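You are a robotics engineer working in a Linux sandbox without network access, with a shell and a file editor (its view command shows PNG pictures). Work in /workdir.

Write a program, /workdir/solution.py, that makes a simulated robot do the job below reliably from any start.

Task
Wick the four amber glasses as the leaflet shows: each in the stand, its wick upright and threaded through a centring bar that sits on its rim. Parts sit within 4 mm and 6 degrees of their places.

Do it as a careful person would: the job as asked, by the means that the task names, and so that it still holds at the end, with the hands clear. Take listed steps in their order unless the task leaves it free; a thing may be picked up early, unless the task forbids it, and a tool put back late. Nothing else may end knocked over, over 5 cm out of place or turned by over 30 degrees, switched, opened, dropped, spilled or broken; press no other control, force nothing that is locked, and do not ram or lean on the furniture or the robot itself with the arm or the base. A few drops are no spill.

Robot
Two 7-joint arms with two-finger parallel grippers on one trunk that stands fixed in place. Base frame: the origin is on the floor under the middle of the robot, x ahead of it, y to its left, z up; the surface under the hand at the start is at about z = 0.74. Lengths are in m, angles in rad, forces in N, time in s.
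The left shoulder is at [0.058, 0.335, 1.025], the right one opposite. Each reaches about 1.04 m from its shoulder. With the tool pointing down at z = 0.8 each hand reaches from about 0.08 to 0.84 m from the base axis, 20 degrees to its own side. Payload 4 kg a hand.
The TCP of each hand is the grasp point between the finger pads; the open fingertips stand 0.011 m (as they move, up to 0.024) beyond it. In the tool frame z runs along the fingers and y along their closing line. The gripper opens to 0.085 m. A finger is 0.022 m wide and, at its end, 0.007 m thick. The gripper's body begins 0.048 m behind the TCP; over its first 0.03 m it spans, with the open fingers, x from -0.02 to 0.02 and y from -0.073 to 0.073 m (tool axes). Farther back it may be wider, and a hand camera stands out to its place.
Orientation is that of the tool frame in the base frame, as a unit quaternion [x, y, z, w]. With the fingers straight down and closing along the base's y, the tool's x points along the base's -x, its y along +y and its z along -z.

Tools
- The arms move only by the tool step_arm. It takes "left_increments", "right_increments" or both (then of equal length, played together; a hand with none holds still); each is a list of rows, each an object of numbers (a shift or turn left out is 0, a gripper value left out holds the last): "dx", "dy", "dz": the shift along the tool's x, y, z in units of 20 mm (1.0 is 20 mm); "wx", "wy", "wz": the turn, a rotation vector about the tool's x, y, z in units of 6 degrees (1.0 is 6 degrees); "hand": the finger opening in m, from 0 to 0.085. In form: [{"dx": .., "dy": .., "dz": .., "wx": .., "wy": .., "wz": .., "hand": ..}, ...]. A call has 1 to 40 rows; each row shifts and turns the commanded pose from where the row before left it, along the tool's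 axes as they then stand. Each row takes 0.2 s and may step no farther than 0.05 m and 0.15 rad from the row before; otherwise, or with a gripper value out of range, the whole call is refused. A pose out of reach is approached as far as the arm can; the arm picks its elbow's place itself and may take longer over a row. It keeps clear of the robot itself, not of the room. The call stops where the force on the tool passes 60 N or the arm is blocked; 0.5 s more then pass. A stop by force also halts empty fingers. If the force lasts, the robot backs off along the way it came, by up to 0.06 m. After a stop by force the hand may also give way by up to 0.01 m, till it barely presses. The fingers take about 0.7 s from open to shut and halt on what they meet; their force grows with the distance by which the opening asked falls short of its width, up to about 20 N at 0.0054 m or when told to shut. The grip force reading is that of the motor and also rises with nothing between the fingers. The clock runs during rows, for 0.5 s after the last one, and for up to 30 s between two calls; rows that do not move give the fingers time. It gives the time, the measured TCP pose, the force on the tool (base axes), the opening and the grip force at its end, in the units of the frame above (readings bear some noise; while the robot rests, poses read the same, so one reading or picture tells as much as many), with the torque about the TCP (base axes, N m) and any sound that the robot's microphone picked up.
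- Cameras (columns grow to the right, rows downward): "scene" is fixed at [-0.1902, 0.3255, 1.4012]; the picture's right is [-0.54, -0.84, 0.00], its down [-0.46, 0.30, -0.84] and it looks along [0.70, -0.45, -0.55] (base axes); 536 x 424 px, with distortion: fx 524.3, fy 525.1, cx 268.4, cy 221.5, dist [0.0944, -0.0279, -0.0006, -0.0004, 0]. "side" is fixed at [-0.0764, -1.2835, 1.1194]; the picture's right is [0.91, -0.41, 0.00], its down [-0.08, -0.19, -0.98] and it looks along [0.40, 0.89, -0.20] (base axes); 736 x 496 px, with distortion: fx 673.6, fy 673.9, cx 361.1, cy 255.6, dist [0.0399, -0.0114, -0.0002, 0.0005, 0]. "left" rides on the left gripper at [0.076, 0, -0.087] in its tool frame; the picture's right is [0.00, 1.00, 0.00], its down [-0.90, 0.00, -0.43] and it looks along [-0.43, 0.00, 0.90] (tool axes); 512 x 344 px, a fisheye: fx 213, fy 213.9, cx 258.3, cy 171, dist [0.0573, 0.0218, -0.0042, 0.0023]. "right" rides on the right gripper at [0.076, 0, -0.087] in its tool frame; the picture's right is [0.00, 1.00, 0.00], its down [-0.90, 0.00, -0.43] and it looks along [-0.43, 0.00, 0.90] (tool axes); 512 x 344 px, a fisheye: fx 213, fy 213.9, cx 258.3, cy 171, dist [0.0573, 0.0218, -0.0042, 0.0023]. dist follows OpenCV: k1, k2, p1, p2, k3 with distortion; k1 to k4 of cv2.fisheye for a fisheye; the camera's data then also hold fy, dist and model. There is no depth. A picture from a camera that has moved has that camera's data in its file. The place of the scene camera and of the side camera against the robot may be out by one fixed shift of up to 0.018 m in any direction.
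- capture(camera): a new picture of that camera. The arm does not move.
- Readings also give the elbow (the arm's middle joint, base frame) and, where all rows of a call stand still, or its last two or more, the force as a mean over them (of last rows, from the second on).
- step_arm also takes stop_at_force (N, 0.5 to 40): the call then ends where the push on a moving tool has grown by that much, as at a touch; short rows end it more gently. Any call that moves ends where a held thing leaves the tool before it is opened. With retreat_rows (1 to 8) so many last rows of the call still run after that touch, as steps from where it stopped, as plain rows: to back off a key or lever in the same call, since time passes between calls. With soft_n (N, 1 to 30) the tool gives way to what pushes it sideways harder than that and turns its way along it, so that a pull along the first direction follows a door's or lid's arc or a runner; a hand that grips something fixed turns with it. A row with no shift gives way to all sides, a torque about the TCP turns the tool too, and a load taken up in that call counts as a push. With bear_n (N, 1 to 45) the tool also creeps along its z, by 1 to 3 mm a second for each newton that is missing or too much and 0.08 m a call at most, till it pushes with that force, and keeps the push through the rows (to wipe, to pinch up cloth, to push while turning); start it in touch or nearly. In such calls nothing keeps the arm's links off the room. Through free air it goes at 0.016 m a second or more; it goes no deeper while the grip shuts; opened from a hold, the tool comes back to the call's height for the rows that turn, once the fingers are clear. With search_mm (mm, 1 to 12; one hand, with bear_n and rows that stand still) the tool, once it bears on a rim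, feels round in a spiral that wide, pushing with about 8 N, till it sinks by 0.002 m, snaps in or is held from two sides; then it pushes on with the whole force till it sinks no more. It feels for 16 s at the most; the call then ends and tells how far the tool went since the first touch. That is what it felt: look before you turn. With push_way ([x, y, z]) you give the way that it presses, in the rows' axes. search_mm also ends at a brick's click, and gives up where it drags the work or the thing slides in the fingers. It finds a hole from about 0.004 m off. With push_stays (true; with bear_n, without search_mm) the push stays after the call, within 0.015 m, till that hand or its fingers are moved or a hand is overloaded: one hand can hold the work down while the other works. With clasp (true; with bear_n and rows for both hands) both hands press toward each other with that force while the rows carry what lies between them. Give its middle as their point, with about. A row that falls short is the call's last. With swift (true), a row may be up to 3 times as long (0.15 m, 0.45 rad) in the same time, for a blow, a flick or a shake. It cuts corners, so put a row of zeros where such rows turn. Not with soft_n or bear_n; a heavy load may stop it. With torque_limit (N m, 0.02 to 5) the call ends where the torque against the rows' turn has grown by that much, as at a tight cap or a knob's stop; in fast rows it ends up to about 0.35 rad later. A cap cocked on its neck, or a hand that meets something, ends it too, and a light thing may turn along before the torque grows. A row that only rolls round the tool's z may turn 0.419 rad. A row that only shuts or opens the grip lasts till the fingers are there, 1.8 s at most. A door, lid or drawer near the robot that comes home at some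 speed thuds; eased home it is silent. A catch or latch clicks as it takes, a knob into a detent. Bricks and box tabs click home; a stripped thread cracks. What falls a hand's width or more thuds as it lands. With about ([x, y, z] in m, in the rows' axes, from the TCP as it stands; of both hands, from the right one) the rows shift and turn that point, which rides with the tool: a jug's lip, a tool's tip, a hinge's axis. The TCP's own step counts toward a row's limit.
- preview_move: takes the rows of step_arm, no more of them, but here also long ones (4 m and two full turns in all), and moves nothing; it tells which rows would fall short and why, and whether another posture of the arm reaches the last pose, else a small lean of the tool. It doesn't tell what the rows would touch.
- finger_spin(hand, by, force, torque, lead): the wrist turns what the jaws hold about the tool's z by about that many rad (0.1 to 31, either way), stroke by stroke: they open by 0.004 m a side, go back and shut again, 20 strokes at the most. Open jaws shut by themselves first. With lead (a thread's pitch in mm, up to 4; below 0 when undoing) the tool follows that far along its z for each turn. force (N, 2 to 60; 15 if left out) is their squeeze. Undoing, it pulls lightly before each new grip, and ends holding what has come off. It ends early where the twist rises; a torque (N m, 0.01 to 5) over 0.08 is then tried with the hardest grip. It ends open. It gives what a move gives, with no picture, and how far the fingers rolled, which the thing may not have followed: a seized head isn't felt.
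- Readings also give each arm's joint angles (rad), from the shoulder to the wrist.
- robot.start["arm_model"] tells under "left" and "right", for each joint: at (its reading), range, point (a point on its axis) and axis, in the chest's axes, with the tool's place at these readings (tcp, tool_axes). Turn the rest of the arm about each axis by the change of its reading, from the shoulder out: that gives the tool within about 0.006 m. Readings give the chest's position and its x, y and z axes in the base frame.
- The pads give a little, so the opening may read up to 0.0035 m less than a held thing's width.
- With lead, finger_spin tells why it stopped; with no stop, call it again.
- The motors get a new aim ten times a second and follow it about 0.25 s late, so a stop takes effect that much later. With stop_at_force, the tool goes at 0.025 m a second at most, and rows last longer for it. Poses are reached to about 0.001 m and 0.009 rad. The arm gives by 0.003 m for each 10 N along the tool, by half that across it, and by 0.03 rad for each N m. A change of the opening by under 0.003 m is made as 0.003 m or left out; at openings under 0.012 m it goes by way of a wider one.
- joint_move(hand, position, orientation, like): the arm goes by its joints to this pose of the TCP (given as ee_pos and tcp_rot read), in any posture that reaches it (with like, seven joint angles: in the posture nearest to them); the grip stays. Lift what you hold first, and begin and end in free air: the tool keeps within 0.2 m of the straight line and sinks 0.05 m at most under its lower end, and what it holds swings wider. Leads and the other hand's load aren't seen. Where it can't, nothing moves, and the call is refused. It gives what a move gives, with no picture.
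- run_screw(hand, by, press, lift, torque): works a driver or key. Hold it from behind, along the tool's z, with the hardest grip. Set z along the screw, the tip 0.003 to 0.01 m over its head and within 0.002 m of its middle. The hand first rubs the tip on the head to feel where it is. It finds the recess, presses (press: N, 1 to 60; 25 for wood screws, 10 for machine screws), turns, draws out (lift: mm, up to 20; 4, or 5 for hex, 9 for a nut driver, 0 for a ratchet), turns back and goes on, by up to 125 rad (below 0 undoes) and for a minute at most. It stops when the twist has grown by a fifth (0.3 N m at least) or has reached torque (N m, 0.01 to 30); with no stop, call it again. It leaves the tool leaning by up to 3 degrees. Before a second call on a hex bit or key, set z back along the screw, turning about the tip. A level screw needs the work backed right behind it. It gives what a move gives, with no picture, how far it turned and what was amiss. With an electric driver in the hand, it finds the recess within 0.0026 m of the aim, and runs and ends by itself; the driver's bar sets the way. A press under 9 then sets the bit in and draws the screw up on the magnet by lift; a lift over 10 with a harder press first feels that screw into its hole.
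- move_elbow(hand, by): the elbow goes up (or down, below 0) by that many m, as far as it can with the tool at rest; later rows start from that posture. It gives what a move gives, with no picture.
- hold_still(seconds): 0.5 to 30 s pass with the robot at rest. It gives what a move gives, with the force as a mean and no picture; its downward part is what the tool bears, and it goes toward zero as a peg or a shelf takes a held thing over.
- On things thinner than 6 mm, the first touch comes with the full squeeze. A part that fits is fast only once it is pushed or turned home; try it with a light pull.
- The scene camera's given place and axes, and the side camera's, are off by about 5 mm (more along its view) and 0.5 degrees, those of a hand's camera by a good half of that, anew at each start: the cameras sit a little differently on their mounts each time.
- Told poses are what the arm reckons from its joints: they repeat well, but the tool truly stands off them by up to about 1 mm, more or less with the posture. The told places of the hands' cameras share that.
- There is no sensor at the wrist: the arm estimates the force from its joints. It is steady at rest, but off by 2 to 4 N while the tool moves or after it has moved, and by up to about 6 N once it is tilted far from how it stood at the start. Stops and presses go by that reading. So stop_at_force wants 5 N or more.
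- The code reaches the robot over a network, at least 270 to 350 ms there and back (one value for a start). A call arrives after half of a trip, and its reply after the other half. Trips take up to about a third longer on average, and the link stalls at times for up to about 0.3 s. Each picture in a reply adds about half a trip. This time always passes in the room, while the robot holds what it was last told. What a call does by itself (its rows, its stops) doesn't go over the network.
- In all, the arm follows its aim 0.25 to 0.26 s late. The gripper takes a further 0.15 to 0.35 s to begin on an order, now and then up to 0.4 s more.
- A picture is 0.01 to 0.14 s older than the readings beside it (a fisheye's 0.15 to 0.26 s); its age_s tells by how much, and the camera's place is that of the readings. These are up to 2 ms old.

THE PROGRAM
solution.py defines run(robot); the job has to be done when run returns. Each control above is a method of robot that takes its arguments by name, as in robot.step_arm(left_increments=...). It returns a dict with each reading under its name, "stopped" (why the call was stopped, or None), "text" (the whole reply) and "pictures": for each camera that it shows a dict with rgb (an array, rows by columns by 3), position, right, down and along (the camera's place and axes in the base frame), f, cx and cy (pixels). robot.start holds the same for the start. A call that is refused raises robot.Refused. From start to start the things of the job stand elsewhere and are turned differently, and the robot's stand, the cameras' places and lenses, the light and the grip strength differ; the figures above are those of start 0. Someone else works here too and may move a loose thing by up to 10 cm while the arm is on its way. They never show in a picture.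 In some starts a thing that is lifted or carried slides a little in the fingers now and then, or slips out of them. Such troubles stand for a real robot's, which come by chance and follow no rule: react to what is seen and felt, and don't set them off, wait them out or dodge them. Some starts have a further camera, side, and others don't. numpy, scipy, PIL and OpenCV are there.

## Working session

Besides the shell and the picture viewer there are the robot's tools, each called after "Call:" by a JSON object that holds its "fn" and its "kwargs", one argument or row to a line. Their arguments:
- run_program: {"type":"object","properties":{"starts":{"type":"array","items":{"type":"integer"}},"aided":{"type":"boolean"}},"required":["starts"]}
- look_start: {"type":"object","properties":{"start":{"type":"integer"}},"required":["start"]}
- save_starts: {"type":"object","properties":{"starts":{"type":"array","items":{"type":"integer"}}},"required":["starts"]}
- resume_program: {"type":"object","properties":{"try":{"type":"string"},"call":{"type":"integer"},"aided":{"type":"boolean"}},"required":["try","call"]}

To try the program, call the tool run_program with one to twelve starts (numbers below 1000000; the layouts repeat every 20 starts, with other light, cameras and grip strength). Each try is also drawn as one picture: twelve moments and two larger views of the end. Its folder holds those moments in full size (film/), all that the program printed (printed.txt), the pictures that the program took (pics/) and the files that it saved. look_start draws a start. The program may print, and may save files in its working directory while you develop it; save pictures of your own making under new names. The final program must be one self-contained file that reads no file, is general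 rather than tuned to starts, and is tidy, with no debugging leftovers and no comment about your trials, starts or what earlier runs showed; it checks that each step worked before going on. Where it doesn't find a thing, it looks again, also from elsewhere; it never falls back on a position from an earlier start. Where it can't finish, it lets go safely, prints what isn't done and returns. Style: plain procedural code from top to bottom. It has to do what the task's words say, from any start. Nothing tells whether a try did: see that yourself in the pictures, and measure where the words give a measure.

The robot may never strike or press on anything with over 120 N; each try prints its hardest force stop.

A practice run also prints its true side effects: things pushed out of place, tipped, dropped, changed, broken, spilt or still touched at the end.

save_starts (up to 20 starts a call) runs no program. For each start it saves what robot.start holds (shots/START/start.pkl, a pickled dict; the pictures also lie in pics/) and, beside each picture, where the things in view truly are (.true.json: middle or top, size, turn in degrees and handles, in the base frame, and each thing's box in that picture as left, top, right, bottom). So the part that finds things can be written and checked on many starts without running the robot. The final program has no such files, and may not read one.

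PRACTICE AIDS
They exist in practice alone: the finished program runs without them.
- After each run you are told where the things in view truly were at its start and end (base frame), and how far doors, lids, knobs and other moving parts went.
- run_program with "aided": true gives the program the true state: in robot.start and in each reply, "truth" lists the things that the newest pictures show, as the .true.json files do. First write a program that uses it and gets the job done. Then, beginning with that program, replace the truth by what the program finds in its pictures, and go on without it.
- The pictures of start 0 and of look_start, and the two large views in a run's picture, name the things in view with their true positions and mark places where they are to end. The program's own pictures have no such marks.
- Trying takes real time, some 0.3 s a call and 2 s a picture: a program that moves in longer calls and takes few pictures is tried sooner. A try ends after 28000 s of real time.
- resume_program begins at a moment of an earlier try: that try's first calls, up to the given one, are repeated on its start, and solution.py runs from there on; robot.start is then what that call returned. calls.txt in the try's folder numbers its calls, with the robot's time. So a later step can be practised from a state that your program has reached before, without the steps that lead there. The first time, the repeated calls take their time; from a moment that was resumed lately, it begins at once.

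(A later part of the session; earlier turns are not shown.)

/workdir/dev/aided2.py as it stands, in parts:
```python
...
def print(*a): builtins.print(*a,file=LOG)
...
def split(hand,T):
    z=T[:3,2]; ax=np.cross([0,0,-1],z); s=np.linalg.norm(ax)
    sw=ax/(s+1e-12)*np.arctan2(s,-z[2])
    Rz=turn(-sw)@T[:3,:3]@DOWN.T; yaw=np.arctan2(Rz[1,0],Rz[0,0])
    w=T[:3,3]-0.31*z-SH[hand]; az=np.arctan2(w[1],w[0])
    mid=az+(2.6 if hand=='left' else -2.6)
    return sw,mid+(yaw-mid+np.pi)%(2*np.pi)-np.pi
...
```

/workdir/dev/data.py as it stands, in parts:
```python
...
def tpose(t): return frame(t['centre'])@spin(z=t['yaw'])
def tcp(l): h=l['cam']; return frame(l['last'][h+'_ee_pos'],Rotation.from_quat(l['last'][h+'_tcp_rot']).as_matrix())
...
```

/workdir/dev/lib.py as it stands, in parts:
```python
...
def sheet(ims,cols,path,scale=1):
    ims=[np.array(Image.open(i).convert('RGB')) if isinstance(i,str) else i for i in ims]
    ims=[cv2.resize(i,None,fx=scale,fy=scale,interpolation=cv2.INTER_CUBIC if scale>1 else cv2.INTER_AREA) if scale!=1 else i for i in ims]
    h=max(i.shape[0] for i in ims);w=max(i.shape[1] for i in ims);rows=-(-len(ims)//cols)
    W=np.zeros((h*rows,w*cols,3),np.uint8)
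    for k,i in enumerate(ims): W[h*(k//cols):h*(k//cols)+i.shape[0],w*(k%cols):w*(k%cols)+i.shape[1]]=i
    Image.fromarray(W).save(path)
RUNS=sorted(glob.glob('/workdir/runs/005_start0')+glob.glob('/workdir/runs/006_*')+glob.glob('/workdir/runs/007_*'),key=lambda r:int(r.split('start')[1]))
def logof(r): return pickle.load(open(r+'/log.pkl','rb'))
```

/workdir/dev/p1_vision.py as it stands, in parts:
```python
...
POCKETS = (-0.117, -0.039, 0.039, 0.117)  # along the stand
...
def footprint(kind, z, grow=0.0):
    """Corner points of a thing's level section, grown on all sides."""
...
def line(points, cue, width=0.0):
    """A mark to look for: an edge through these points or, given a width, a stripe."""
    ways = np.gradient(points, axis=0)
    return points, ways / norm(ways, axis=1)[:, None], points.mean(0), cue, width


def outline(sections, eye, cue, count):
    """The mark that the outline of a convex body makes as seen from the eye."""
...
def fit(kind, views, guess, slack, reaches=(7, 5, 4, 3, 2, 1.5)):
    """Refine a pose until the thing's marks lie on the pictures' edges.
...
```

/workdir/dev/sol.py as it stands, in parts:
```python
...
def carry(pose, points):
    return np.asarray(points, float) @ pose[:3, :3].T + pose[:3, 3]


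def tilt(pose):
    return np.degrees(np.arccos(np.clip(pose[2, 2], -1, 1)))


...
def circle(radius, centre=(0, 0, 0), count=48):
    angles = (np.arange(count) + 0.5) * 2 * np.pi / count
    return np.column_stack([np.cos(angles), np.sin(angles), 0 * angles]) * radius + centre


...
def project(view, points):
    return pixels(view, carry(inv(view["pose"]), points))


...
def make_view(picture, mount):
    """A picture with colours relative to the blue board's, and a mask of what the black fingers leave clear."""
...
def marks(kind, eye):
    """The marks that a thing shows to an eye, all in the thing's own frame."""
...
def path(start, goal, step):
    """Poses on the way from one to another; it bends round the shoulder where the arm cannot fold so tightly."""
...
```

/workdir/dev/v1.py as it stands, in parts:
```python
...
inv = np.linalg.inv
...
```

View /workdir/start0/pics/000_scene.png

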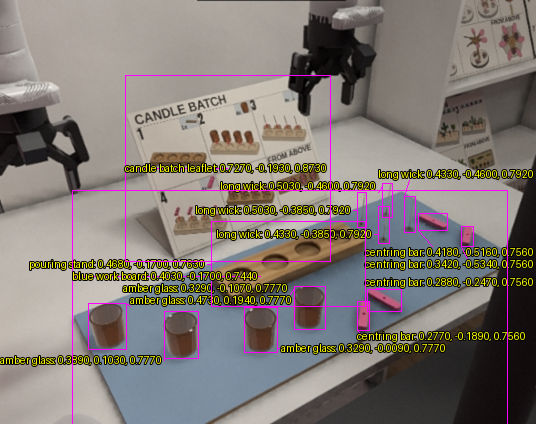

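```bash
cd /workdir; cat dev/lib.py; grep -v '^   m\|settle\|  find' runs/011_start118/dev_log.txt | cut -c1-170 | tail -120
```

```text
import numpy as np, cv2, json, pickle, glob
from PIL import Image
from scipy.spatial.transform import Rotation as Rot
def load(path):
    p=json.load(open(path[:-4]+'.json')); p['rgb']=np.array(Image.open(path).convert('RGB'))
    for k in('position','right','down','along','dist'): p[k]=np.array(p[k],float)
    return p
def proj(p,X):
    X=np.asarray(X,float); R=np.array([p['right'],p['down'],p['along']]); c=(X-p['position'])@R.T
    if p['model']=='fisheye':
        r=np.hypot(c[...,0],c[...,1])+1e-12; t=np.arctan2(r,c[...,2]); k=p['dist']; t2=t*t
        d=t*(1+t2*(k[0]+t2*(k[1]+t2*(k[2]+t2*k[3]))))/r
        return np.stack([p['cx']+p['f']*d*c[...,0],p['cy']+p['fy']*d*c[...,1]],-1)
    x=c[...,0]/c[...,2];y=c[...,1]/c[...,2];k=p['dist'];r2=x*x+y*y;s=1+k[0]*r2+k[1]*r2*r2
    return np.stack([p['cx']+p['f']*(x*s+2*k[2]*x*y+k[3]*(r2+2*x*x)),p['cy']+p['fy']*(y*s+k[2]*(r2+2*y*y)+2*k[3]*x*y)],-1)
def ortho(p,x0,x1,y0,y1,z,res=0.0005):
    xs=np.arange(x1,x0,-res);ys=np.arange(y1,y0,-res)
    X=np.stack(np.broadcast_arrays(xs[:,None],ys[None,:],z),-1)
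    uv=proj(p,X).astype(np.float32)
    return cv2.remap(p['rgb'],uv[...,0],uv[...,1],cv2.INTER_CUBIC)
def sheet(ims,cols,path,scale=1):
    ims=[np.array(Image.open(i).convert('RGB')) if isinstance(i,str) else i for i in ims]
    ims=[cv2.resize(i,None,fx=scale,fy=scale,interpolation=cv2.INTER_CUBIC if scale>1 else cv2.INTER_AREA) if scale!=1 else i for i in ims]
    h=max(i.shape[0] for i in ims);w=max(i.shape[1] for i in ims);rows=-(-len(ims)//cols)
    W=np.zeros((h*rows,w*cols,3),np.uint8)
    for k,i in enumerate(ims): W[h*(k//cols):h*(k//cols)+i.shape[0],w*(k%cols):w*(k%cols)+i.shape[1]]=i
    Image.fromarray(W).save(path)
RUNS=sorted(glob.glob('/workdir/runs/005_start0')+glob.glob('/workdir/runs/006_*')+glob.glob('/workdir/runs/007_*'),key=lambda r:int(r.split('start')[1]))
def logof(r): return pickle.load(open(r+'/log.pkl','rb'))
SURVEY bar (0.4691 -0.1314 0.8220 t0 h-179) 2 True
SURVEY glass (0.4672 -0.0528 0.7932 t1 h-180) 3 True
SURVEY wick (0.4681 -0.0537 0.8133 t2 h-180) 3 True
SURVEY bar (0.4672 -0.0546 0.8218 t1 h-179) 3 True
SURVEY bar (0.5936 -0.4326 0.7440 t5 h104) None False
SURVEY bar (0.3257 -0.0113 0.7572 t2 h0) None False
FILL bar 0 bar (0.3257 -0.0113 0.7572 t2 h0) cpu 91
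      pic 419
      pic 421
  CLOSE bar 0.72 0.69 (0.3247 -0.0108 0.7566 t1 h0)
  PLAN 1.22 (0.3246 -0.0106 0.7731 yaw-90 lean1) 0.064
      pic 427
      stand 0.41 (0.4669 -0.1682 0.7620 t0 h90)
  HELD bar 0.56 slid [-2.6 -0.2  1.6] [-0.3 -0.8  0.4] (0.4705 -0.2894 0.8913 t1 h180) 0.56 0.53 0.06 0.05 0.05 0.54 0.06 0.06
  DOWN [-0.1 -1.9 -0.4] (0.4676 -0.2869 0.8206 t0 h-179)
      pic 433
      pic 435
      stand 0.31 (0.4667 -0.1703 0.7620 t0 h91)
  INSPECT glass 0 0.56 (0.4681 -0.2873 0.7934 t1 h-179) off [0.2 0.  1.8] t1.4 h-0.0 ok
  INSPECT wick 0 0.31 None 
  INSPECT bar 0 0.58 (0.4679 -0.2843 0.8226 t1 h-178) off [ 0.4 -2.9  1.6] t1.2 h0.8 BAD
FILL bar 0 bar (0.4679 -0.2843 0.8226 t1 h-178) cpu 93
      pic 437
      pic 439
  CLOSE bar 0.63 0.57 (0.4683 -0.2843 0.8223 t2 h-179)
  PLAN 1.43 (0.4688 -0.2842 0.8388 yaw-89 lean2) 0.064
      pic 445
      stand 0.39 (0.4668 -0.1687 0.7620 t0 h91)
  HELD bar 0.58 slid [-2.2 -0.   1.7] [-0.1  0.7  0.1] (0.4678 -0.2899 0.8510 t0 h1) 0.58 0.59 0.02 0.01 0.02 0.59 0.01 0.00
  DOWN [ 0.3 -0.2  0.2] (0.4683 -0.2859 0.8212 t0 h0)
      pic 451
      pic 453
      stand 0.31 (0.4668 -0.1699 0.7620 t0 h91)
  INSPECT glass 0 0.56 (0.4684 -0.2875 0.7931 t1 h-179) off [-0.1  0.6  1.6] t1.1 h-0.0 ok
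  INSPECT wick 0 0.31 None 
  INSPECT bar 0 0.59 (0.4678 -0.2850 0.8227 t1 h-177) off [ 0.4 -1.9  1.6] t1.4 h2.0 ok
FILL bar 1 bar (0.5936 -0.4326 0.7440 t5 h104) cpu 97
      pic 455
      pic 457
  CLOSE bar 0.74 0.59 (0.5913 -0.4328 0.7472 t178 h103)
  PLAN 24.45 (0.5827 -0.4351 0.7629 yaw-167 lean40) 0.064
  DOWN [-0.  -0.4  1.4] (0.3245 -0.0105 0.7596 t105 h-60)
FILL bar 1 bar (0.3245 -0.0105 0.7596 t105 h-60) cpu 100
      pic 468
      pic 470
  CLOSE bar 0.61 0.52 (0.3254 -0.0090 0.7575 t90 h-58)
  PLAN 4.32 (0.3173 -0.0141 0.7709 yaw32 lean30) 0.064
      pic 476
      stand 0.48 (0.4680 -0.1723 0.7620 t0 h90)
  HELD bar 0.43 slid [-0.7 -0.4  0.1] [ 0.2  0.  -0.3] (0.4669 -0.2096 0.8881 t0 h-179) 0.43 0.39 0.08 0.09 0.09 0.37 0.09 0.09
  DOWN [ 0.1 -0.3  3.8] (0.4683 -0.2116 0.8248 t0 h-180)
      pic 482
      pic 484
      stand 0.31 (0.4676 -0.1709 0.7620 t0 h90)
  INSPECT glass 1 0.52 (0.4692 -0.2090 0.7931 t1 h-180) off [-1.4 -1.   1.6] t1.0 h-0.0 ok
  INSPECT wick 1 0.42 (0.4685 -0.2106 0.8125 t2 h-180) off [-0.7  0.6 -0.3] t1.6 h0.0 ok
  INSPECT bar 1 0.58 (0.4688 -0.2115 0.8225 t0 h-179) off [-0.9  1.6  1.5] t0.4 h0.5 ok
      pic 486
      pic 488
      stand 0.29 (0.4667 -0.1704 0.7620 t0 h91)
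TROUBLE the stand is not where it was seen
      pic 492
      pic 494
      pic 496
      pic 498
      pic 500
      pic 502
      pic 504
      pic 506
      stand 0.25 (0.4672 -0.1697 0.7647 t0 h90)
TROUBLE the stand is not where it was seen
      pic 510
      pic 512
      pic 514
      pic 516
      pic 518
TROUBLE the arm fell short of its goal
      pic 523
      pic 525
      pic 527
      pic 529
      pic 531
TROUBLE the arm fell short of its goal
      pic 536
      pic 538
      pic 540
      pic 542
      pic 544
      pic 546
      pic 548
      pic 550
      stand 0.31 (0.4665 -0.1705 0.7620 t0 h90)
  INSPECT glass 0 0.57 (0.4680 -0.2875 0.7930 t1 h-180) off [-0.6  0.1  1.4] t1.1 h-0.0 ok
  INSPECT wick 0 0.41 (0.4677 -0.2859 0.8131 t2 h-180) off [-0.3 -1.5  0.3] t1.5 h-0.0 ok
  INSPECT bar 0 0.63 (0.4674 -0.2852 0.8225 t2 h-177) off [ 0.  -2.2  1.5] t1.7 h2.2 ok
      pic 552
      pic 554
      stand 0.30 (0.4671 -0.1709 0.7620 t0 h90)
TROUBLE the stand is not where it was seen
      pic 558
      pic 560
      pic 562
      pic 564
TROUBLE the arm fell short of its goal
      pic 569
      pic 571
      pic 573
      pic 575
TROUBLE the arm fell short of its goal
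      pic 580
      pic 582
      pic 584
      pic 586
      pic 588
      pic 590
      pic 592
      pic 594
      stand 0.26 (0.4671 -0.1692 0.7644 t0 h90)
TROUBLE the stand is not where it was seen
END cpu 109
```

```bash
cd /workdir/dev; cat > live.py <<'EOF'
"""Offline access to dev-run logs."""
import sys, pickle, glob, re, time
sys.path.insert(0,'/workdir/dev')
import sol
from sol import *
from lib import sheet
NOTES=[]
sol.note=lambda *a:NOTES.append(a)
np.set_printoptions(precision=2,suppress=True,linewidth=220)
NAME={'glass':'amber glass','wick':'long wick','bar':'centring bar','stand':'pouring stand','board':'blue work board'}
def load(run):
    L=pickle.load(open('/workdir/runs/%s/log.pkl'%run,'rb'))
    M=[l[1] for l in L if l[0]=='mount'][0]
    P={l[1]:(l[2],l[3]) for l in L if l[0]=='pic'}
    return L,M,P
def crop(view,centre,size=130,scale=4,things=()):
    c=project(view,np.array(centre)); x0,y0=int(c[0])-size//2,int(c[1])-size//2
    A=np.array([[scale,0,-x0*scale+(scale-1)/2],[0,scale,-y0*scale+(scale-1)/2]],float)
    im=cv2.warpAffine(np.clip(view['colour']*[125,150,170],0,255).astype(np.uint8),A,(size*scale,size*scale),flags=cv2.INTER_CUBIC)
    for kind,pose in things:
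        for m in marks(kind,(inv(pose)@view['pose'])[:3,3]):
            for u in project(view,carry(pose,m[0])): cv2.circle(im,tuple(np.round(A@np.r_[u,1]).astype(int).tolist()),1,(0,255,0),-1)
    return im
EOF
cat > t_a.py <<'EOF'
from live import *
L,M,P=load('011_start118')
ims=[]
for n,c in((451,-.287),(453,-.287),(482,-.209),(484,-.209),(486,-.287),(488,-.287)):
    v=make_view(P[n][0],M); ims.append(crop(v,(.468,c,.815),150,3))
sheet(ims,3,'/tmp/a.png')
sheet([P[n][0]['rgb'] for n in (427,445,476,451)],2,'/tmp/b.png',1.5)
for t in P[484][1]: print(t['name'],t['centre'],t.get('yaw'),t.get('tilt'))
EOF
python t_a.py
```

```text
amber glass [0.469, -0.131, 0.793] -81.0 0
long wick [0.468, -0.053, 0.814] -90.0 3
centring bar [0.467, -0.054, 0.822] 1.0 0
amber glass [0.468, -0.288, 0.793] -134.0 0
long wick [0.468, -0.286, 0.814] -30.0 2
centring bar [0.468, -0.285, 0.822] -178.0 0
amber glass [0.469, -0.209, 0.793] 2.0 0
long wick [0.469, -0.21, 0.814] -165.0 2
centring bar [0.469, -0.131, 0.822] -179.0 0
amber glass [0.467, -0.053, 0.793] 14.0 0
long wick [0.468, -0.131, 0.814] -89.0 0
centring bar [0.469, -0.211, 0.822] 1.0 0
pouring stand [0.468, -0.17, 0.763] -90.0 0
blue work board [0.403, -0.17, 0.744] -90.0 0
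candle batch leaflet [0.721, -0.162, 0.873] -99.0 0
```

View /tmp/a.png

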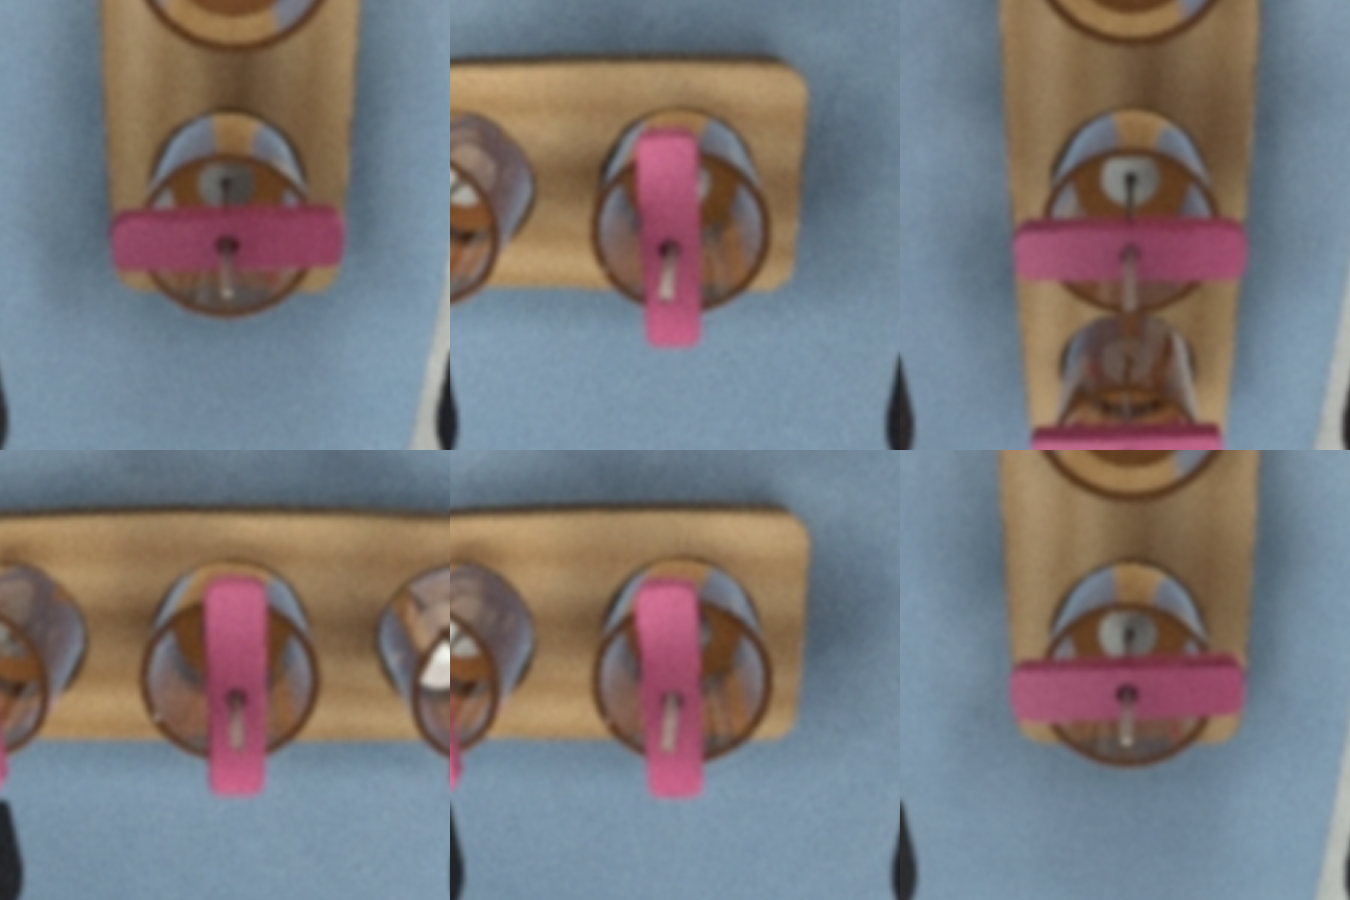

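View /tmp/b.png

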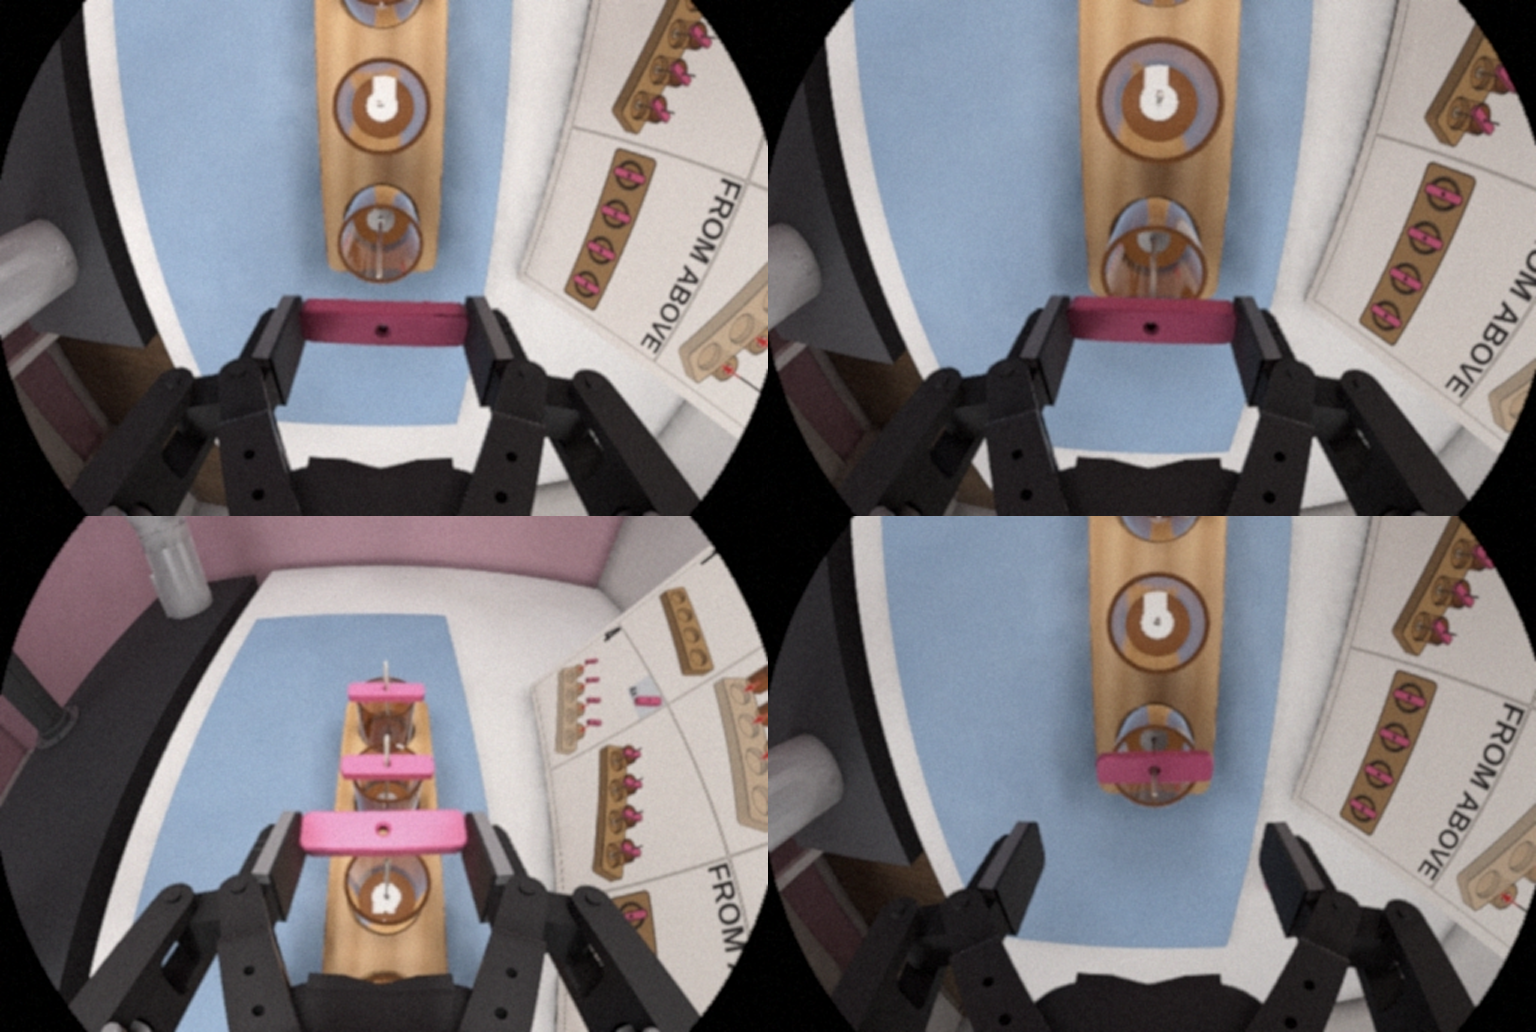

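```bash
cd /workdir/dev; cat > t_slide.py <<'EOF'
from data import *
for r in RUNS[:12]:
    L=logof(r); s=r.split('start')[1]
    prev=None
    for l in L:
        if l['cam'] not in('left','right'): continue
        T=tcp(l); w=l['last'][l['cam']+'_width']
        for t in l['truth']:
            if t['name'] in(NAME['glass'],NAME['wick'],NAME['bar']):
                loc=carry(inv(T),t['centre'])
                if abs(loc[0])<.03 and abs(loc[1])<.01 and abs(loc[2])<.07 and w<.06:
                    print(s,l['tag'],l['cam'],t['name'],np.round(loc*1e3,1),'tilt',t['tilt'],'w',w,'lean %.0f'%(180-tilt(T)))
EOF
python t_slide.py | head -230
```

```text
0 gheld right amber glass [-0.7  0.4 19. ] tilt 0 w 0.0512 lean 0
0 gheld right amber glass [ 0.   0.3 19.1] tilt 1 w 0.0512 lean 0
0 gheld left amber glass [-0.3  0.9 20.3] tilt 1 w 0.0503 lean 0
0 gheld left amber glass [-0.2  0.  20.8] tilt 0 w 0.0512 lean 0
0 wheld right long wick [-1.  -0.1 39.4] tilt 1 w 0.0027 lean 0
0 wheld right long wick [-0.2 -1.2 39.2] tilt 0 w 0.0027 lean 0
0 wheld right long wick [ 0.  -0.4 39.8] tilt 1 w 0.0027 lean 1
0 wheld right long wick [ 0.4 -0.4 38.7] tilt 0 w 0.0027 lean 0
0 bar right centring bar [-1.4 -0.  63.8] tilt 0 w 0.0348 lean 1
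0 bheld right centring bar [ 0.4 -0.5 21.9] tilt 1 w 0.016 lean 0
0 bar right centring bar [ 1.5 -0.  63.8] tilt 0 w 0.0348 lean 1
0 bheld right centring bar [-1.  -1.1 23.3] tilt 1 w 0.016 lean 0
0 bar right centring bar [-0.6 -1.  65.1] tilt 0 w 0.0348 lean 0
0 bheld right centring bar [ 0.3 -0.5 22.9] tilt 0 w 0.016 lean 0
0 bar right centring bar [-1.  -0.2 64.2] tilt 0 w 0.0348 lean 0
0 bheld right centring bar [ 0.5 -0.4 22.1] tilt 1 w 0.016 lean 0
1 gheld right amber glass [ 0.8  0.1 18.8] tilt 0 w 0.0496 lean 0
1 gheld right amber glass [-0.4 -1.  19.1] tilt 1 w 0.0507 lean 0
1 gheld left amber glass [ 0.5  0.4 19.7] tilt 0 w 0.05 lean 0
1 gheld left amber glass [-0.4  0.1 19.8] tilt 0 w 0.0511 lean 0
1 wheld right long wick [ 0.6 -0.5 39.1] tilt 0 w 0.0029 lean 0
1 wheld right long wick [ 0.4 -0.9 38.9] tilt 0 w 0.0029 lean 0
1 wheld right long wick [-0.4  0.6 39.1] tilt 0 w 0.0029 lean 0
1 wheld right long wick [-0.8  0.8 38.6] tilt 0 w 0.0029 lean 0
1 bar right centring bar [-0.4  0.5 63.7] tilt 0 w 0.0348 lean 0
1 bar right centring bar [-1.4  0.8 63.3] tilt 0 w 0.0355 lean 0
1 bheld right centring bar [ 1.6  0.  23.3] tilt 0 w 0.016 lean 0
1 bar right centring bar [-0.2 -0.2 63.7] tilt 0 w 0.0348 lean 0
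1 bheld right centring bar [-0.4 -1.1 24.1] tilt 0 w 0.016 lean 0
1 bar right centring bar [ 0.1  1.1 63.5] tilt 0 w 0.0348 lean 0
1 bheld right centring bar [-0.2  0.2 21.5] tilt 0 w 0.016 lean 0
1 bar right centring bar [ 0.1  0.8 64. ] tilt 0 w 0.0348 lean 0
1 bheld right centring bar [ 0.7  0.6 22.9] tilt 0 w 0.016 lean 0
4 gheld right amber glass [-0.9 -0.2 19.7] tilt 1 w 0.0505 lean 0
4 gheld left amber glass [-0.2  0.1 20.1] tilt 0 w 0.0502 lean 0
4 gheld left amber glass [-0.4 -0.1 19.7] tilt 0 w 0.0505 lean 0
4 gheld left amber glass [-0.3 -0.5 20.6] tilt 0 w 0.0508 lean 0
4 wheld right long wick [-1.5 -0.  39.6] tilt 0 w 0.0026 lean 0
4 wheld right long wick [-0.4 -1.3 40. ] tilt 0 w 0.0026 lean 0
4 wheld right long wick [ 0.5  0.1 38.5] tilt 0 w 0.0026 lean 0
4 wheld right long wick [ 0.7 -0.2 39. ] tilt 0 w 0.0026 lean 0
4 bar right centring bar [-0.2 -0.8 64.2] tilt 0 w 0.0347 lean 0
4 bheld right centring bar [-0.1 -0.4 22.7] tilt 0 w 0.0158 lean 0
4 bar right centring bar [ 0.1  0.4 64. ] tilt 0 w 0.0356 lean 0
4 bheld right centring bar [-1.4 -0.5 21.4] tilt 0 w 0.0158 lean 1
4 bar right centring bar [ 0.1 -1.  63.2] tilt 0 w 0.0356 lean 0
4 bheld right centring bar [ 0.5  0.5 23.2] tilt 0 w 0.0158 lean 0
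4 bar right centring bar [-0.2 -0.4 63.8] tilt 0 w 0.0356 lean 0
4 bheld right centring bar [-0.2  0.3 21.5] tilt 0 w 0.0158 lean 0
5 gheld right amber glass [-0.6  0.1 20.6] tilt 1 w 0.0502 lean 0
5 gheld right amber glass [-0.3  0.1 20.9] tilt 1 w 0.0498 lean 0
5 gheld left amber glass [-0.1 -0.6 19.1] tilt 0 w 0.0513 lean 0
5 gheld left amber glass [-1.4  0.2 18.5] tilt 1 w 0.0513 lean 0
5 wheld right long wick [-0.1 -0.5 39.4] tilt 0 w 0.0027 lean 0
5 wheld right long wick [-0.5 -0.4 38.8] tilt 0 w 0.0027 lean 0
5 wheld right long wick [-0.5 -0.1 37.3] tilt 1 w 0.0027 lean 0
5 wheld right long wick [ 0.3 -0.8 39.1] tilt 1 w 0.0027 lean 0
5 bar right centring bar [ 2.7  2.  63. ] tilt 0 w 0.035 lean 4
5 bheld right centring bar [-0.1 -0.6 22.5] tilt 3 w 0.016 lean 0
5 bar right centring bar [-0.9 -0.6 64.1] tilt 0 w 0.0357 lean 0
5 bheld right centring bar [ 1.6 -0.6 22.9] tilt 0 w 0.016 lean 0
5 bar right centring bar [ 0.2 -0.  63.5] tilt 0 w 0.0357 lean 0
5 bheld right centring bar [ 0.4 -0.3 22.9] tilt 1 w 0.016 lean 0
5 bar right centring bar [-0.2  0.2 63.9] tilt 0 w 0.0357 lean 0
5 bheld right centring bar [-0.2 -1.4 22.4] tilt 1 w 0.016 lean 0
6 gheld right amber glass [-0.7  0.4 19.6] tilt 0 w 0.0499 lean 0
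6 gheld right amber glass [ 0.   0.2 20.2] tilt 1 w 0.0504 lean 0
6 gheld left amber glass [-0.  -0.4 21.1] tilt 1 w 0.0499 lean 0
6 gheld left amber glass [ 0.4  0.5 19.6] tilt 0 w 0.0499 lean 0
6 wheld right long wick [-0.4 -2.2 40. ] tilt 0 w 0.0029 lean 0
6 wheld right long wick [-0.8 -0.6 38.9] tilt 0 w 0.0029 lean 0
6 wheld right long wick [-0.5 -1.1 39. ] tilt 0 w 0.0029 lean 0
6 wheld right long wick [-0.1 -0.3 39.8] tilt 0 w 0.0029 lean 0
6 bar right centring bar [ 6.2  4.4 63.1] tilt 0 w 0.0348 lean 7
6 bheld right centring bar [-1.3 -0.6 22.1] tilt 6 w 0.0163 lean 0
6 bar right centring bar [-1.   0.  63.9] tilt 0 w 0.0355 lean 0
6 bheld right centring bar [ 1.6 -0.6 21.9] tilt 1 w 0.0161 lean 0
6 bar right centring bar [-0.7 -0.5 63.7] tilt 0 w 0.0355 lean 0
6 bheld right centring bar [ 1.2 -0.7 21.3] tilt 0 w 0.0161 lean 0
6 bar right centring bar [-2.3  0.6 64.1] tilt 0 w 0.0355 lean 0
6 bheld right centring bar [ 2.6 -0.7 24.1] tilt 0 w 0.0161 lean 0
8 gheld right amber glass [-0.7 -0.7 19.7] tilt 0 w 0.0513 lean 0
8 gheld right amber glass [-0.7  0.2 19.6] tilt 1 w 0.0504 lean 0
8 gheld left amber glass [ 0.2 -0.5 19.8] tilt 1 w 0.0513 lean 0
8 gheld left amber glass [-0.7  0.5 20.3] tilt 0 w 0.0513 lean 0
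8 wheld right long wick [ 0.2 -0.8 39. ] tilt 0 w 0.0029 lean 0
8 wheld right long wick [ 0.6 -0.3 39.1] tilt 0 w 0.0029 lean 0
8 wheld right long wick [ 0.5 -0.8 39.4] tilt 0 w 0.0029 lean 0
8 wheld right long wick [-0.3 -0.3 38.8] tilt 1 w 0.0029 lean 0
8 bar right centring bar [ 0.1  0.  63.4] tilt 0 w 0.0348 lean 0
8 bheld right centring bar [ 0.8 -0.2 23.4] tilt 0 w 0.0161 lean 0
8 bar right centring bar [ 3.5 -0.9 63.2] tilt 0 w 0.0356 lean 4
8 bheld right centring bar [ 1.1 -0.8 22.9] tilt 4 w 0.0161 lean 0
8 bar right centring bar [-0.4 -0.  63.8] tilt 0 w 0.0356 lean 0
8 bheld right centring bar [-0.2 -0.9 22.6] tilt 1 w 0.0161 lean 0
8 bar right centring bar [-0.2 -0.8 65.3] tilt 0 w 0.0356 lean 0
8 bheld right centring bar [ 1.2 -0.  21.8] tilt 0 w 0.0161 lean 0
9 gheld right amber glass [ 2.9 -0.3 21.8] tilt 1 w 0.0496 lean 0
9 gheld right amber glass [-1.6 -0.6 20.8] tilt 0 w 0.0511 lean 0
9 gheld left amber glass [-3.9  1.4 37.3] tilt 6 w 0.0514 lean 0
9 gheld left amber glass [-0.2  0.3 19.6] tilt 1 w 0.0496 lean 0
9 wheld right long wick [ 0.1 -0.7 39.6] tilt 0 w 0.003 lean 0
9 wheld right long wick [-0.3 -0.9 38.7] tilt 0 w 0.003 lean 0
9 wheld right long wick [ 0.  -0.1 42. ] tilt 0 w 0.003 lean 0
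9 wheld right long wick [-0.6 -0.5 38.4] tilt 0 w 0.003 lean 0
9 bar right centring bar [-0.3  1.5 64.6] tilt 0 w 0.0348 lean 0
9 bheld right centring bar [-0.3 -0.6 21.3] tilt 0 w 0.0159 lean 0
9 bar right centring bar [ 0.6  9.5 62.8] tilt 0 w 0.0355 lean 9
9 bheld right centring bar [ 0.1  0.3 22.7] tilt 4 w 0.0163 lean 0
9 bar right centring bar [-0.4 -0.9 63.6] tilt 0 w 0.0355 lean 0
9 bheld right centring bar [ 1.5 -0.3 22.5] tilt 1 w 0.0159 lean 0
9 bar right centring bar [-0.7 -0.5 63.5] tilt 0 w 0.0355 lean 0
9 bheld right centring bar [ 0.8  0.4 22.2] tilt 0 w 0.0159 lean 0
11 gheld right amber glass [-0.7 -0.3 19.1] tilt 0 w 0.0508 lean 0
11 gheld left amber glass [-0.8  0.7 22.9] tilt 1 w 0.0496 lean 0
11 gheld left amber glass [ 0.2  1.  22. ] tilt 0 w 0.0496 lean 0
11 gheld left amber glass [ 0.3  1.  20.6] tilt 1 w 0.05 lean 0
12 gheld right amber glass [-0.1 -0.6 20.3] tilt 1 w 0.0504 lean 0
12 gheld right amber glass [-0.2 -0.3 19.7] tilt 0 w 0.0513 lean 0
12 gheld left amber glass [-1.1 -1.6 20.3] tilt 0 w 0.0504 lean 0
12 gheld left amber glass [-1.7 -0.8 20.2] tilt 0 w 0.0504 lean 0
12 wheld right long wick [-0.5 -0.6 39.4] tilt 0 w 0.0028 lean 0
12 wheld right long wick [ 0.3  0.3 41.4] tilt 0 w 0.0028 lean 1
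12 wheld right long wick [-2.  -0.6 39.8] tilt 0 w 0.0028 lean 0
12 wheld right long wick [-0.3 -1.2 39.2] tilt 0 w 0.0028 lean 0
12 bar right centring bar [-0.2  0.3 64.4] tilt 0 w 0.0347 lean 0
12 bheld right centring bar [ 0.5 -0.2 24.1] tilt 1 w 0.0161 lean 0
12 bar right centring bar [ 0.2 -0.7 63.9] tilt 0 w 0.0357 lean 0
12 bheld right centring bar [ 1.2 -0.1 22.9] tilt 1 w 0.0161 lean 0
12 bar right centring bar [ 0.3 -0.3 63.6] tilt 0 w 0.0357 lean 0
12 bheld right centring bar [-0.5 -0.4 24.8] tilt 0 w 0.0161 lean 0
12 bar right centring bar [ 0.3  0.3 64.2] tilt 0 w 0.0357 lean 0
12 bheld right centring bar [-0.1 -0.2 22.6] tilt 1 w 0.0161 lean 0
15 gheld right amber glass [ 0.3  0.4 20.5] tilt 1 w 0.0509 lean 0
15 gheld right amber glass [ 0.5 -0.1 19.3] tilt 0 w 0.0504 lean 0
15 gheld left amber glass [-0.8  0.3 18.6] tilt 0 w 0.0509 lean 0
15 gheld left amber glass [-0.1  0.4 19.7] tilt 0 w 0.0499 lean 0
15 wheld right long wick [ 0.5 -0.7 39.1] tilt 0 w 0.0029 lean 0
15 wheld right long wick [-0.7 -0.7 39.5] tilt 0 w 0.0029 lean 0
15 wheld right long wick [ 0.9 -1.1 43.3] tilt 0 w 0.0029 lean 0
15 wheld right long wick [-0.1 -0.1 37.7] tilt 1 w 0.0029 lean 0
15 bar right centring bar [ 0.2  0.6 63.6] tilt 0 w 0.0348 lean 0
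15 bheld right centring bar [ 0.2  0.3 22.4] tilt 0 w 0.0161 lean 0
15 bar right centring bar [-3.3  9.3 62.8] tilt 0 w 0.0355 lean 9
15 bar right centring bar [-0.7 -0.1 62.9] tilt 0 w 0.0355 lean 0
15 bheld right centring bar [ 0.8 -0.7 23.7] tilt 1 w 0.0161 lean 0
15 bar right centring bar [ 0.7  0.5 64. ] tilt 0 w 0.0355 lean 0
15 bheld right centring bar [-0.  -0.  25.9] tilt 1 w 0.0161 lean 0
15 bar right centring bar [ 0.9 -1.2 64.3] tilt 0 w 0.0355 lean 0
15 bheld right centring bar [-0.4 -0.6 22.3] tilt 1 w 0.0161 lean 0
16 gheld right amber glass [-0.4 -0.5 19.5] tilt 0 w 0.0512 lean 0
16 gheld right amber glass [ 0.2 -0.8 20.1] tilt 0 w 0.05 lean 0
16 gheld left amber glass [ 0.2  0.2 19.9] tilt 0 w 0.0508 lean 0
16 gheld left amber glass [ 0.4  0.5 21.1] tilt 0 w 0.0512 lean 0
16 wheld right long wick [ 0.8 -0.1 39.8] tilt 0 w 0.0027 lean 0
16 wheld right long wick [-0.6  0.3 39. ] tilt 0 w 0.0027 lean 0
16 wheld right long wick [-0.8  0.2 39.9] tilt 0 w 0.0027 lean 0
16 wheld right long wick [-0.1 -0.2 39.8] tilt 0 w 0.0027 lean 0
16 bar right centring bar [-0.7 -0.7 63.9] tilt 0 w 0.0348 lean 0
16 bheld right centring bar [ 1.8 -0.9 21.8] tilt 0 w 0.0159 lean 0
16 bar right centring bar [ 0.7  0.8 63.8] tilt 0 w 0.0348 lean 0
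16 bheld right centring bar [ 0.1 -0.6 21.3] tilt 0 w 0.0159 lean 0
16 bar right centring bar [ 0.4 -0.5 63.7] tilt 0 w 0.0348 lean 0
16 bheld right centring bar [ 0.   0.3 22.7] tilt 0 w 0.0159 lean 0
16 bar right centring bar [ 1.7 -0.7 63.7] tilt 0 w 0.0348 lean 0
16 bheld right centring bar [-0.9 -0.  21.8] tilt 1 w 0.0159 lean 0
17 gheld right amber glass [-0.3 -0.7 21.1] tilt 0 w 0.0497 lean 0
17 gheld right amber glass [ 0.8 -0.6 18.8] tilt 0 w 0.0513 lean 0
17 gheld left amber glass [-0.4 -0.4 18.9] tilt 0 w 0.0513 lean 0
17 gheld left amber glass [-0.2  0.  19.5] tilt 0 w 0.0505 lean 0
17 wheld right long wick [-0.9 -0.4 38.3] tilt 0 w 0.0027 lean 0
17 wheld right long wick [-0.1 -0.7 40.1] tilt 0 w 0.0027 lean 0
17 wheld right long wick [-0.6 -0.2 38.4] tilt 0 w 0.0027 lean 0
17 wheld right long wick [-0.1 -0.2 40. ] tilt 0 w 0.0027 lean 0
17 bar right centring bar [-0.9  0.5 64.1] tilt 0 w 0.0348 lean 0
17 bheld right centring bar [ 0.7 -0.3 22.3] tilt 0 w 0.0159 lean 0
17 bar right centring bar [ 0.7  0.  63.3] tilt 0 w 0.0356 lean 0
17 bheld right centring bar [ 0.4  0.1 22.6] tilt 0 w 0.0159 lean 0
17 bar right centring bar [-0.6 -0.7 63. ] tilt 0 w 0.0356 lean 0
17 bheld right centring bar [ 0.4 -0.3 24.1] tilt 0 w 0.0159 lean 0
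17 bar right centring bar [-0.6 -0.  63.5] tilt 0 w 0.0356 lean 0
17 bheld right centring bar [-0.4 -0.2 24.1] tilt 0 w 0.0159 lean 0
```

```bash
cd /workdir/dev; cat > t_held.py <<'EOF'
from live import *
for run in ('011_start100','011_start101','011_start118'):
    L,M,P=load(run)
    for i,l in enumerate(L):
        if l[0]!='held': continue
        _,kind,held,tool=l; pic=[x for x in L[:i] if x[0]=='pic'][-1]
        v=make_view(pic[2],M); G=tool@held
        T=min([t for t in pic[3] if t['name']==NAME[kind]],key=lambda t:norm(np.array(t['centre'])-G[:3,3]))
        tr=carry(inv(tool),T['centre'])
        closing=np.abs(held[1,:3]); out=[]
        for slack in (np.r_[0.0005+0.004*(1-closing),0.01+0.06*closing],np.r_[np.array([.0007,.0007,.004])*(1-closing)+.0005*closing,0.01+0.06*closing],np.r_[np.array([.0003,.0003,.004])*(1-closing)+.0005*closing,0.01+0.03*closing]):
            pose,m,_=fit(kind,[v],G,slack); out.append('%s %.2f'%((carry(inv(tool),pose[:3,3])-tr)*1e3,m))
        print(run[-3:],pic[1],kind,'end' if closing[0]>.5 and kind=='bar' else '','prior',(held[:3,3]-tr)*1e3,*out)
EOF
python t_held.py
cat > t_stand2.py <<'EOF'
from data import *
import p1_vision as V
orig=V.marks
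def mk(grow,r,h,usep=True,useo=True):
    def marks(kind,eye):
        if kind!='stand': return orig(kind,eye)
        return ([outline([footprint(kind,z,grow) for z in(-.014,.014)],eye,'warm',140)] if useo else [])+([line(circle(r,(x,0,h)),'dark') for x in POCKETS] if usep else [])
    return marks
D=[]
for r in RUNS[:12]:
    L=logof(r); S=tpose([t for l in L for t in l['truth'] if 'stand' in t['name']][0])
    D.append((S,[make_view(l['pic'],np.eye(4)) for l in L if l['tag']=='cal' and l['cam']=='right']))
for args in [(0,.0261,.0125),(0,.0261,.0125,False),(0,.0261,.0125,True,False),(-.0004,.0261,.0125,False),(-.0004,.0261,.0125),(0,.026,.012),(-.0004,.026,.012)]:
    V.marks=mk(*args); E=[];Ms=[];ms=[]
    for S,Vs in D:
        P,m,M=fit('stand',Vs,S,[.01,.01,.002,0,0,.05]+[.004]*3+[.007]*3,(8,6,5,4,3,2,2,1.5,1.5)); E.append((P[:3,3]-S[:3,3])*1e3); Ms.append(M[:3,3]*1e3); ms.append(m)
    print(args,'err',np.mean(E,0),np.std(E,0),'mount',np.mean(Ms,0),np.mean(ms))
EOF
python t_stand2.py
```

```text
100 50 glass  prior [ 0.49  0.5  -0.12] [ 0.24  0.43 -0.48] 0.64 [ 0.35  0.42 -0.56] 0.63 [ 0.45  0.41 -0.63] 0.63
100 68 glass  prior [-0.21  0.61  0.98] [-0.76  0.22  0.56] 0.57 [-0.33  0.22  0.3 ] 0.58 [-0.23  0.24  0.26] 0.57
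100 86 glass  prior [1.12 0.6  0.01] [ 0.88  0.06 -0.83] 0.53 [ 0.97  0.04 -0.88] 0.53 [ 1.07  0.05 -0.98] 0.53
100 104 glass  prior [ 0.47 -0.85  0.38] [-0.03 -0.76 -0.61] 0.55 [ 0.19 -0.75 -0.74] 0.56 [ 0.4  -0.72 -0.87] 0.55
100 224 wick  prior [ 0.51  0.42 -0.17] [ 1.28  0.11 -0.86] 0.74 [ 0.57  0.13 -0.45] 0.70 [ 0.53  0.15 -0.27] 0.73
100 314 wick  prior [-0.93 -0.9  -0.3 ] [ 0.26 -0.11 -0.65] 0.60 [-0.87 -0.1  -0.  ] 0.58 [-0.91 -0.1   0.57] 0.58
101 50 glass  prior [-0.46 -1.2   1.16] [-0.5  -0.35 -0.05] 0.57 [-0.4  -0.39 -0.14] 0.56 [-0.43 -0.37 -0.09] 0.57
101 68 glass  prior [-0.12  0.68 -0.06] [-0.64  0.46 -0.01] 0.57 [-0.44  0.45 -0.14] 0.57 [-0.18  0.45 -0.29] 0.57
101 86 glass  prior [-0.22 -0.54  0.7 ] [ 0.56 -0.23 -1.04] 0.66 [-0.2  -0.05 -0.48] 0.67 [-0.22 -0.02 -0.45] 0.67
101 104 glass  prior [-0.77 -0.51  0.63] [ 0.42  0.44 -0.03] 0.58 [-0.02  0.47  0.26] 0.57 [-0.77  0.43  0.63] 0.53
101 156 wick  prior [-0.21  0.3  -0.66] [-0.28  0.62 -0.19] 0.56 [-0.21  0.61 -0.31] 0.56 [-0.21  0.62 -0.47] 0.57
118 50 glass  prior [ 0.1   0.31 -0.1 ] [-0.36  0.33 -0.58] 0.64 [ 0.03  0.34 -0.85] 0.64 [ 0.07  0.35 -0.87] 0.64
118 68 glass  prior [-0.67 -0.48 -0.35] [-0.49 -0.06 -0.91] 0.55 [-0.61 -0.1  -0.85] 0.55 [-0.66 -0.1  -0.78] 0.55
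118 86 glass  prior [-0.02  0.2  -0.33] [-0.38  0.31 -0.38] 0.64 [-0.14  0.29 -0.55] 0.65 [-0.06  0.29 -0.61] 0.64
118 148 glass  prior [-0.36  0.09 -1.  ] [ 0.11 -0.02 -1.89] 0.57 [-0.3   0.05 -1.59] 0.57 [-0.36  0.03 -1.56] 0.57
118 167 wick  prior [ 0.    0.48 -1.48] [-0.6   0.03 -0.75] 0.69 [-0.05  0.05 -1.03] 0.68 [-0.01  0.05 -1.27] 0.68
118 185 wick  prior [-0.1  -0.53 -0.78] [-0.44  0.02 -0.83] 0.49 [-0.13  0.03 -0.95] 0.50 [-0.11  0.03 -1.11] 0.49
118 241 glass  prior [ 0.05  0.34 -0.71] [-0.03  0.34 -1.5 ] 0.64 [-0.05  0.33 -1.49] 0.64 [ 0.03  0.32 -1.53] 0.64
118 293 wick  prior [ 0.61  0.21 -0.91] [ 0.55 -0.29 -0.64] 0.55 [ 0.61 -0.29 -0.74] 0.55 [ 0.61 -0.29 -0.9 ] 0.55
118 311 wick  prior [-0.72  0.59 -0.48] [ 0.34  0.1  -1.78] 0.79 [-0.65  0.09 -1.02] 0.75 [-0.71  0.08 -0.83] 0.76
118 329 wick  prior [-0.09  0.17 -0.5 ] [-0.11 -0.12 -0.75] 0.47 [-0.09 -0.12 -0.74] 0.47 [-0.09 -0.12 -0.82] 0.47
118 347 bar  prior [-0.08  0.56 -0.89] [-1.63  0.26 -0.71] 0.56 [-0.57  0.3  -2.32] 0.54 [-0.39  0.28 -2.2 ] 0.53
118 365 bar  prior [ 0.07 -0.13 -1.52] [-1.04 -0.43 -0.88] 0.46 [-0.11 -0.32 -2.38] 0.46 [ 0.04 -0.32 -2.09] 0.40
118 427 bar end prior [ 0.2  -0.27  1.07] [-2.35 -0.51  2.66] 0.56 [ 0.   -0.46 -0.4 ] 0.42 [ 0.16 -0.52 -0.55] 0.42
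118 445 bar end prior [ 0.34 -0.15  0.34] [-1.89 -0.19  2.01] 0.58 [ 0.13 -0.2  -0.43] 0.52 [ 0.3  -0.25 -0.68] 0.50
118 476 bar end prior [ 0.49  0.3  -0.66] [-0.24 -0.08 -0.57] 0.43 [-0.27 -0.1  -0.3 ] 0.45 [-0.32 -0.1  -0.22] 0.45
(0, 0.0261, 0.0125) err [ 0.05  0.24 -0.98] [0.55 0.4  0.48] mount [ 0.43  0.9  -1.27] 0.7465871549060262
(0, 0.0261, 0.0125, False) err [ 0.12  0.32 -0.79] [0.56 0.46 0.5 ] mount [ 0.48  0.47 -1.62] 0.7766881285158269
(0, 0.0261, 0.0125, True, False) err [-0.02  0.2  -0.79] [0.54 0.37 0.45] mount [ 0.59  1.18 -1.31] 0.7370763563173841
(-0.0004, 0.0261, 0.0125, False) err [ 0.08  0.33 -0.04] [0.56 0.44 0.48] mount [ 0.35  0.39 -1.37] 0.7734270494254676
(-0.0004, 0.0261, 0.0125) err [ 0.01  0.24 -0.52] [0.55 0.4  0.55] mount [ 0.53  0.85 -1.34] 0.7362014826317694
(0, 0.026, 0.012) err [ 0.07  0.23 -0.53] [0.54 0.38 0.42] mount [ 0.4   0.93 -1.37] 0.7424219888453041
(-0.0004, 0.026, 0.012) err [ 0.03  0.24 -0.22] [0.54 0.39 0.45] mount [ 0.45  0.81 -1.23] 0.7514258499731806
```

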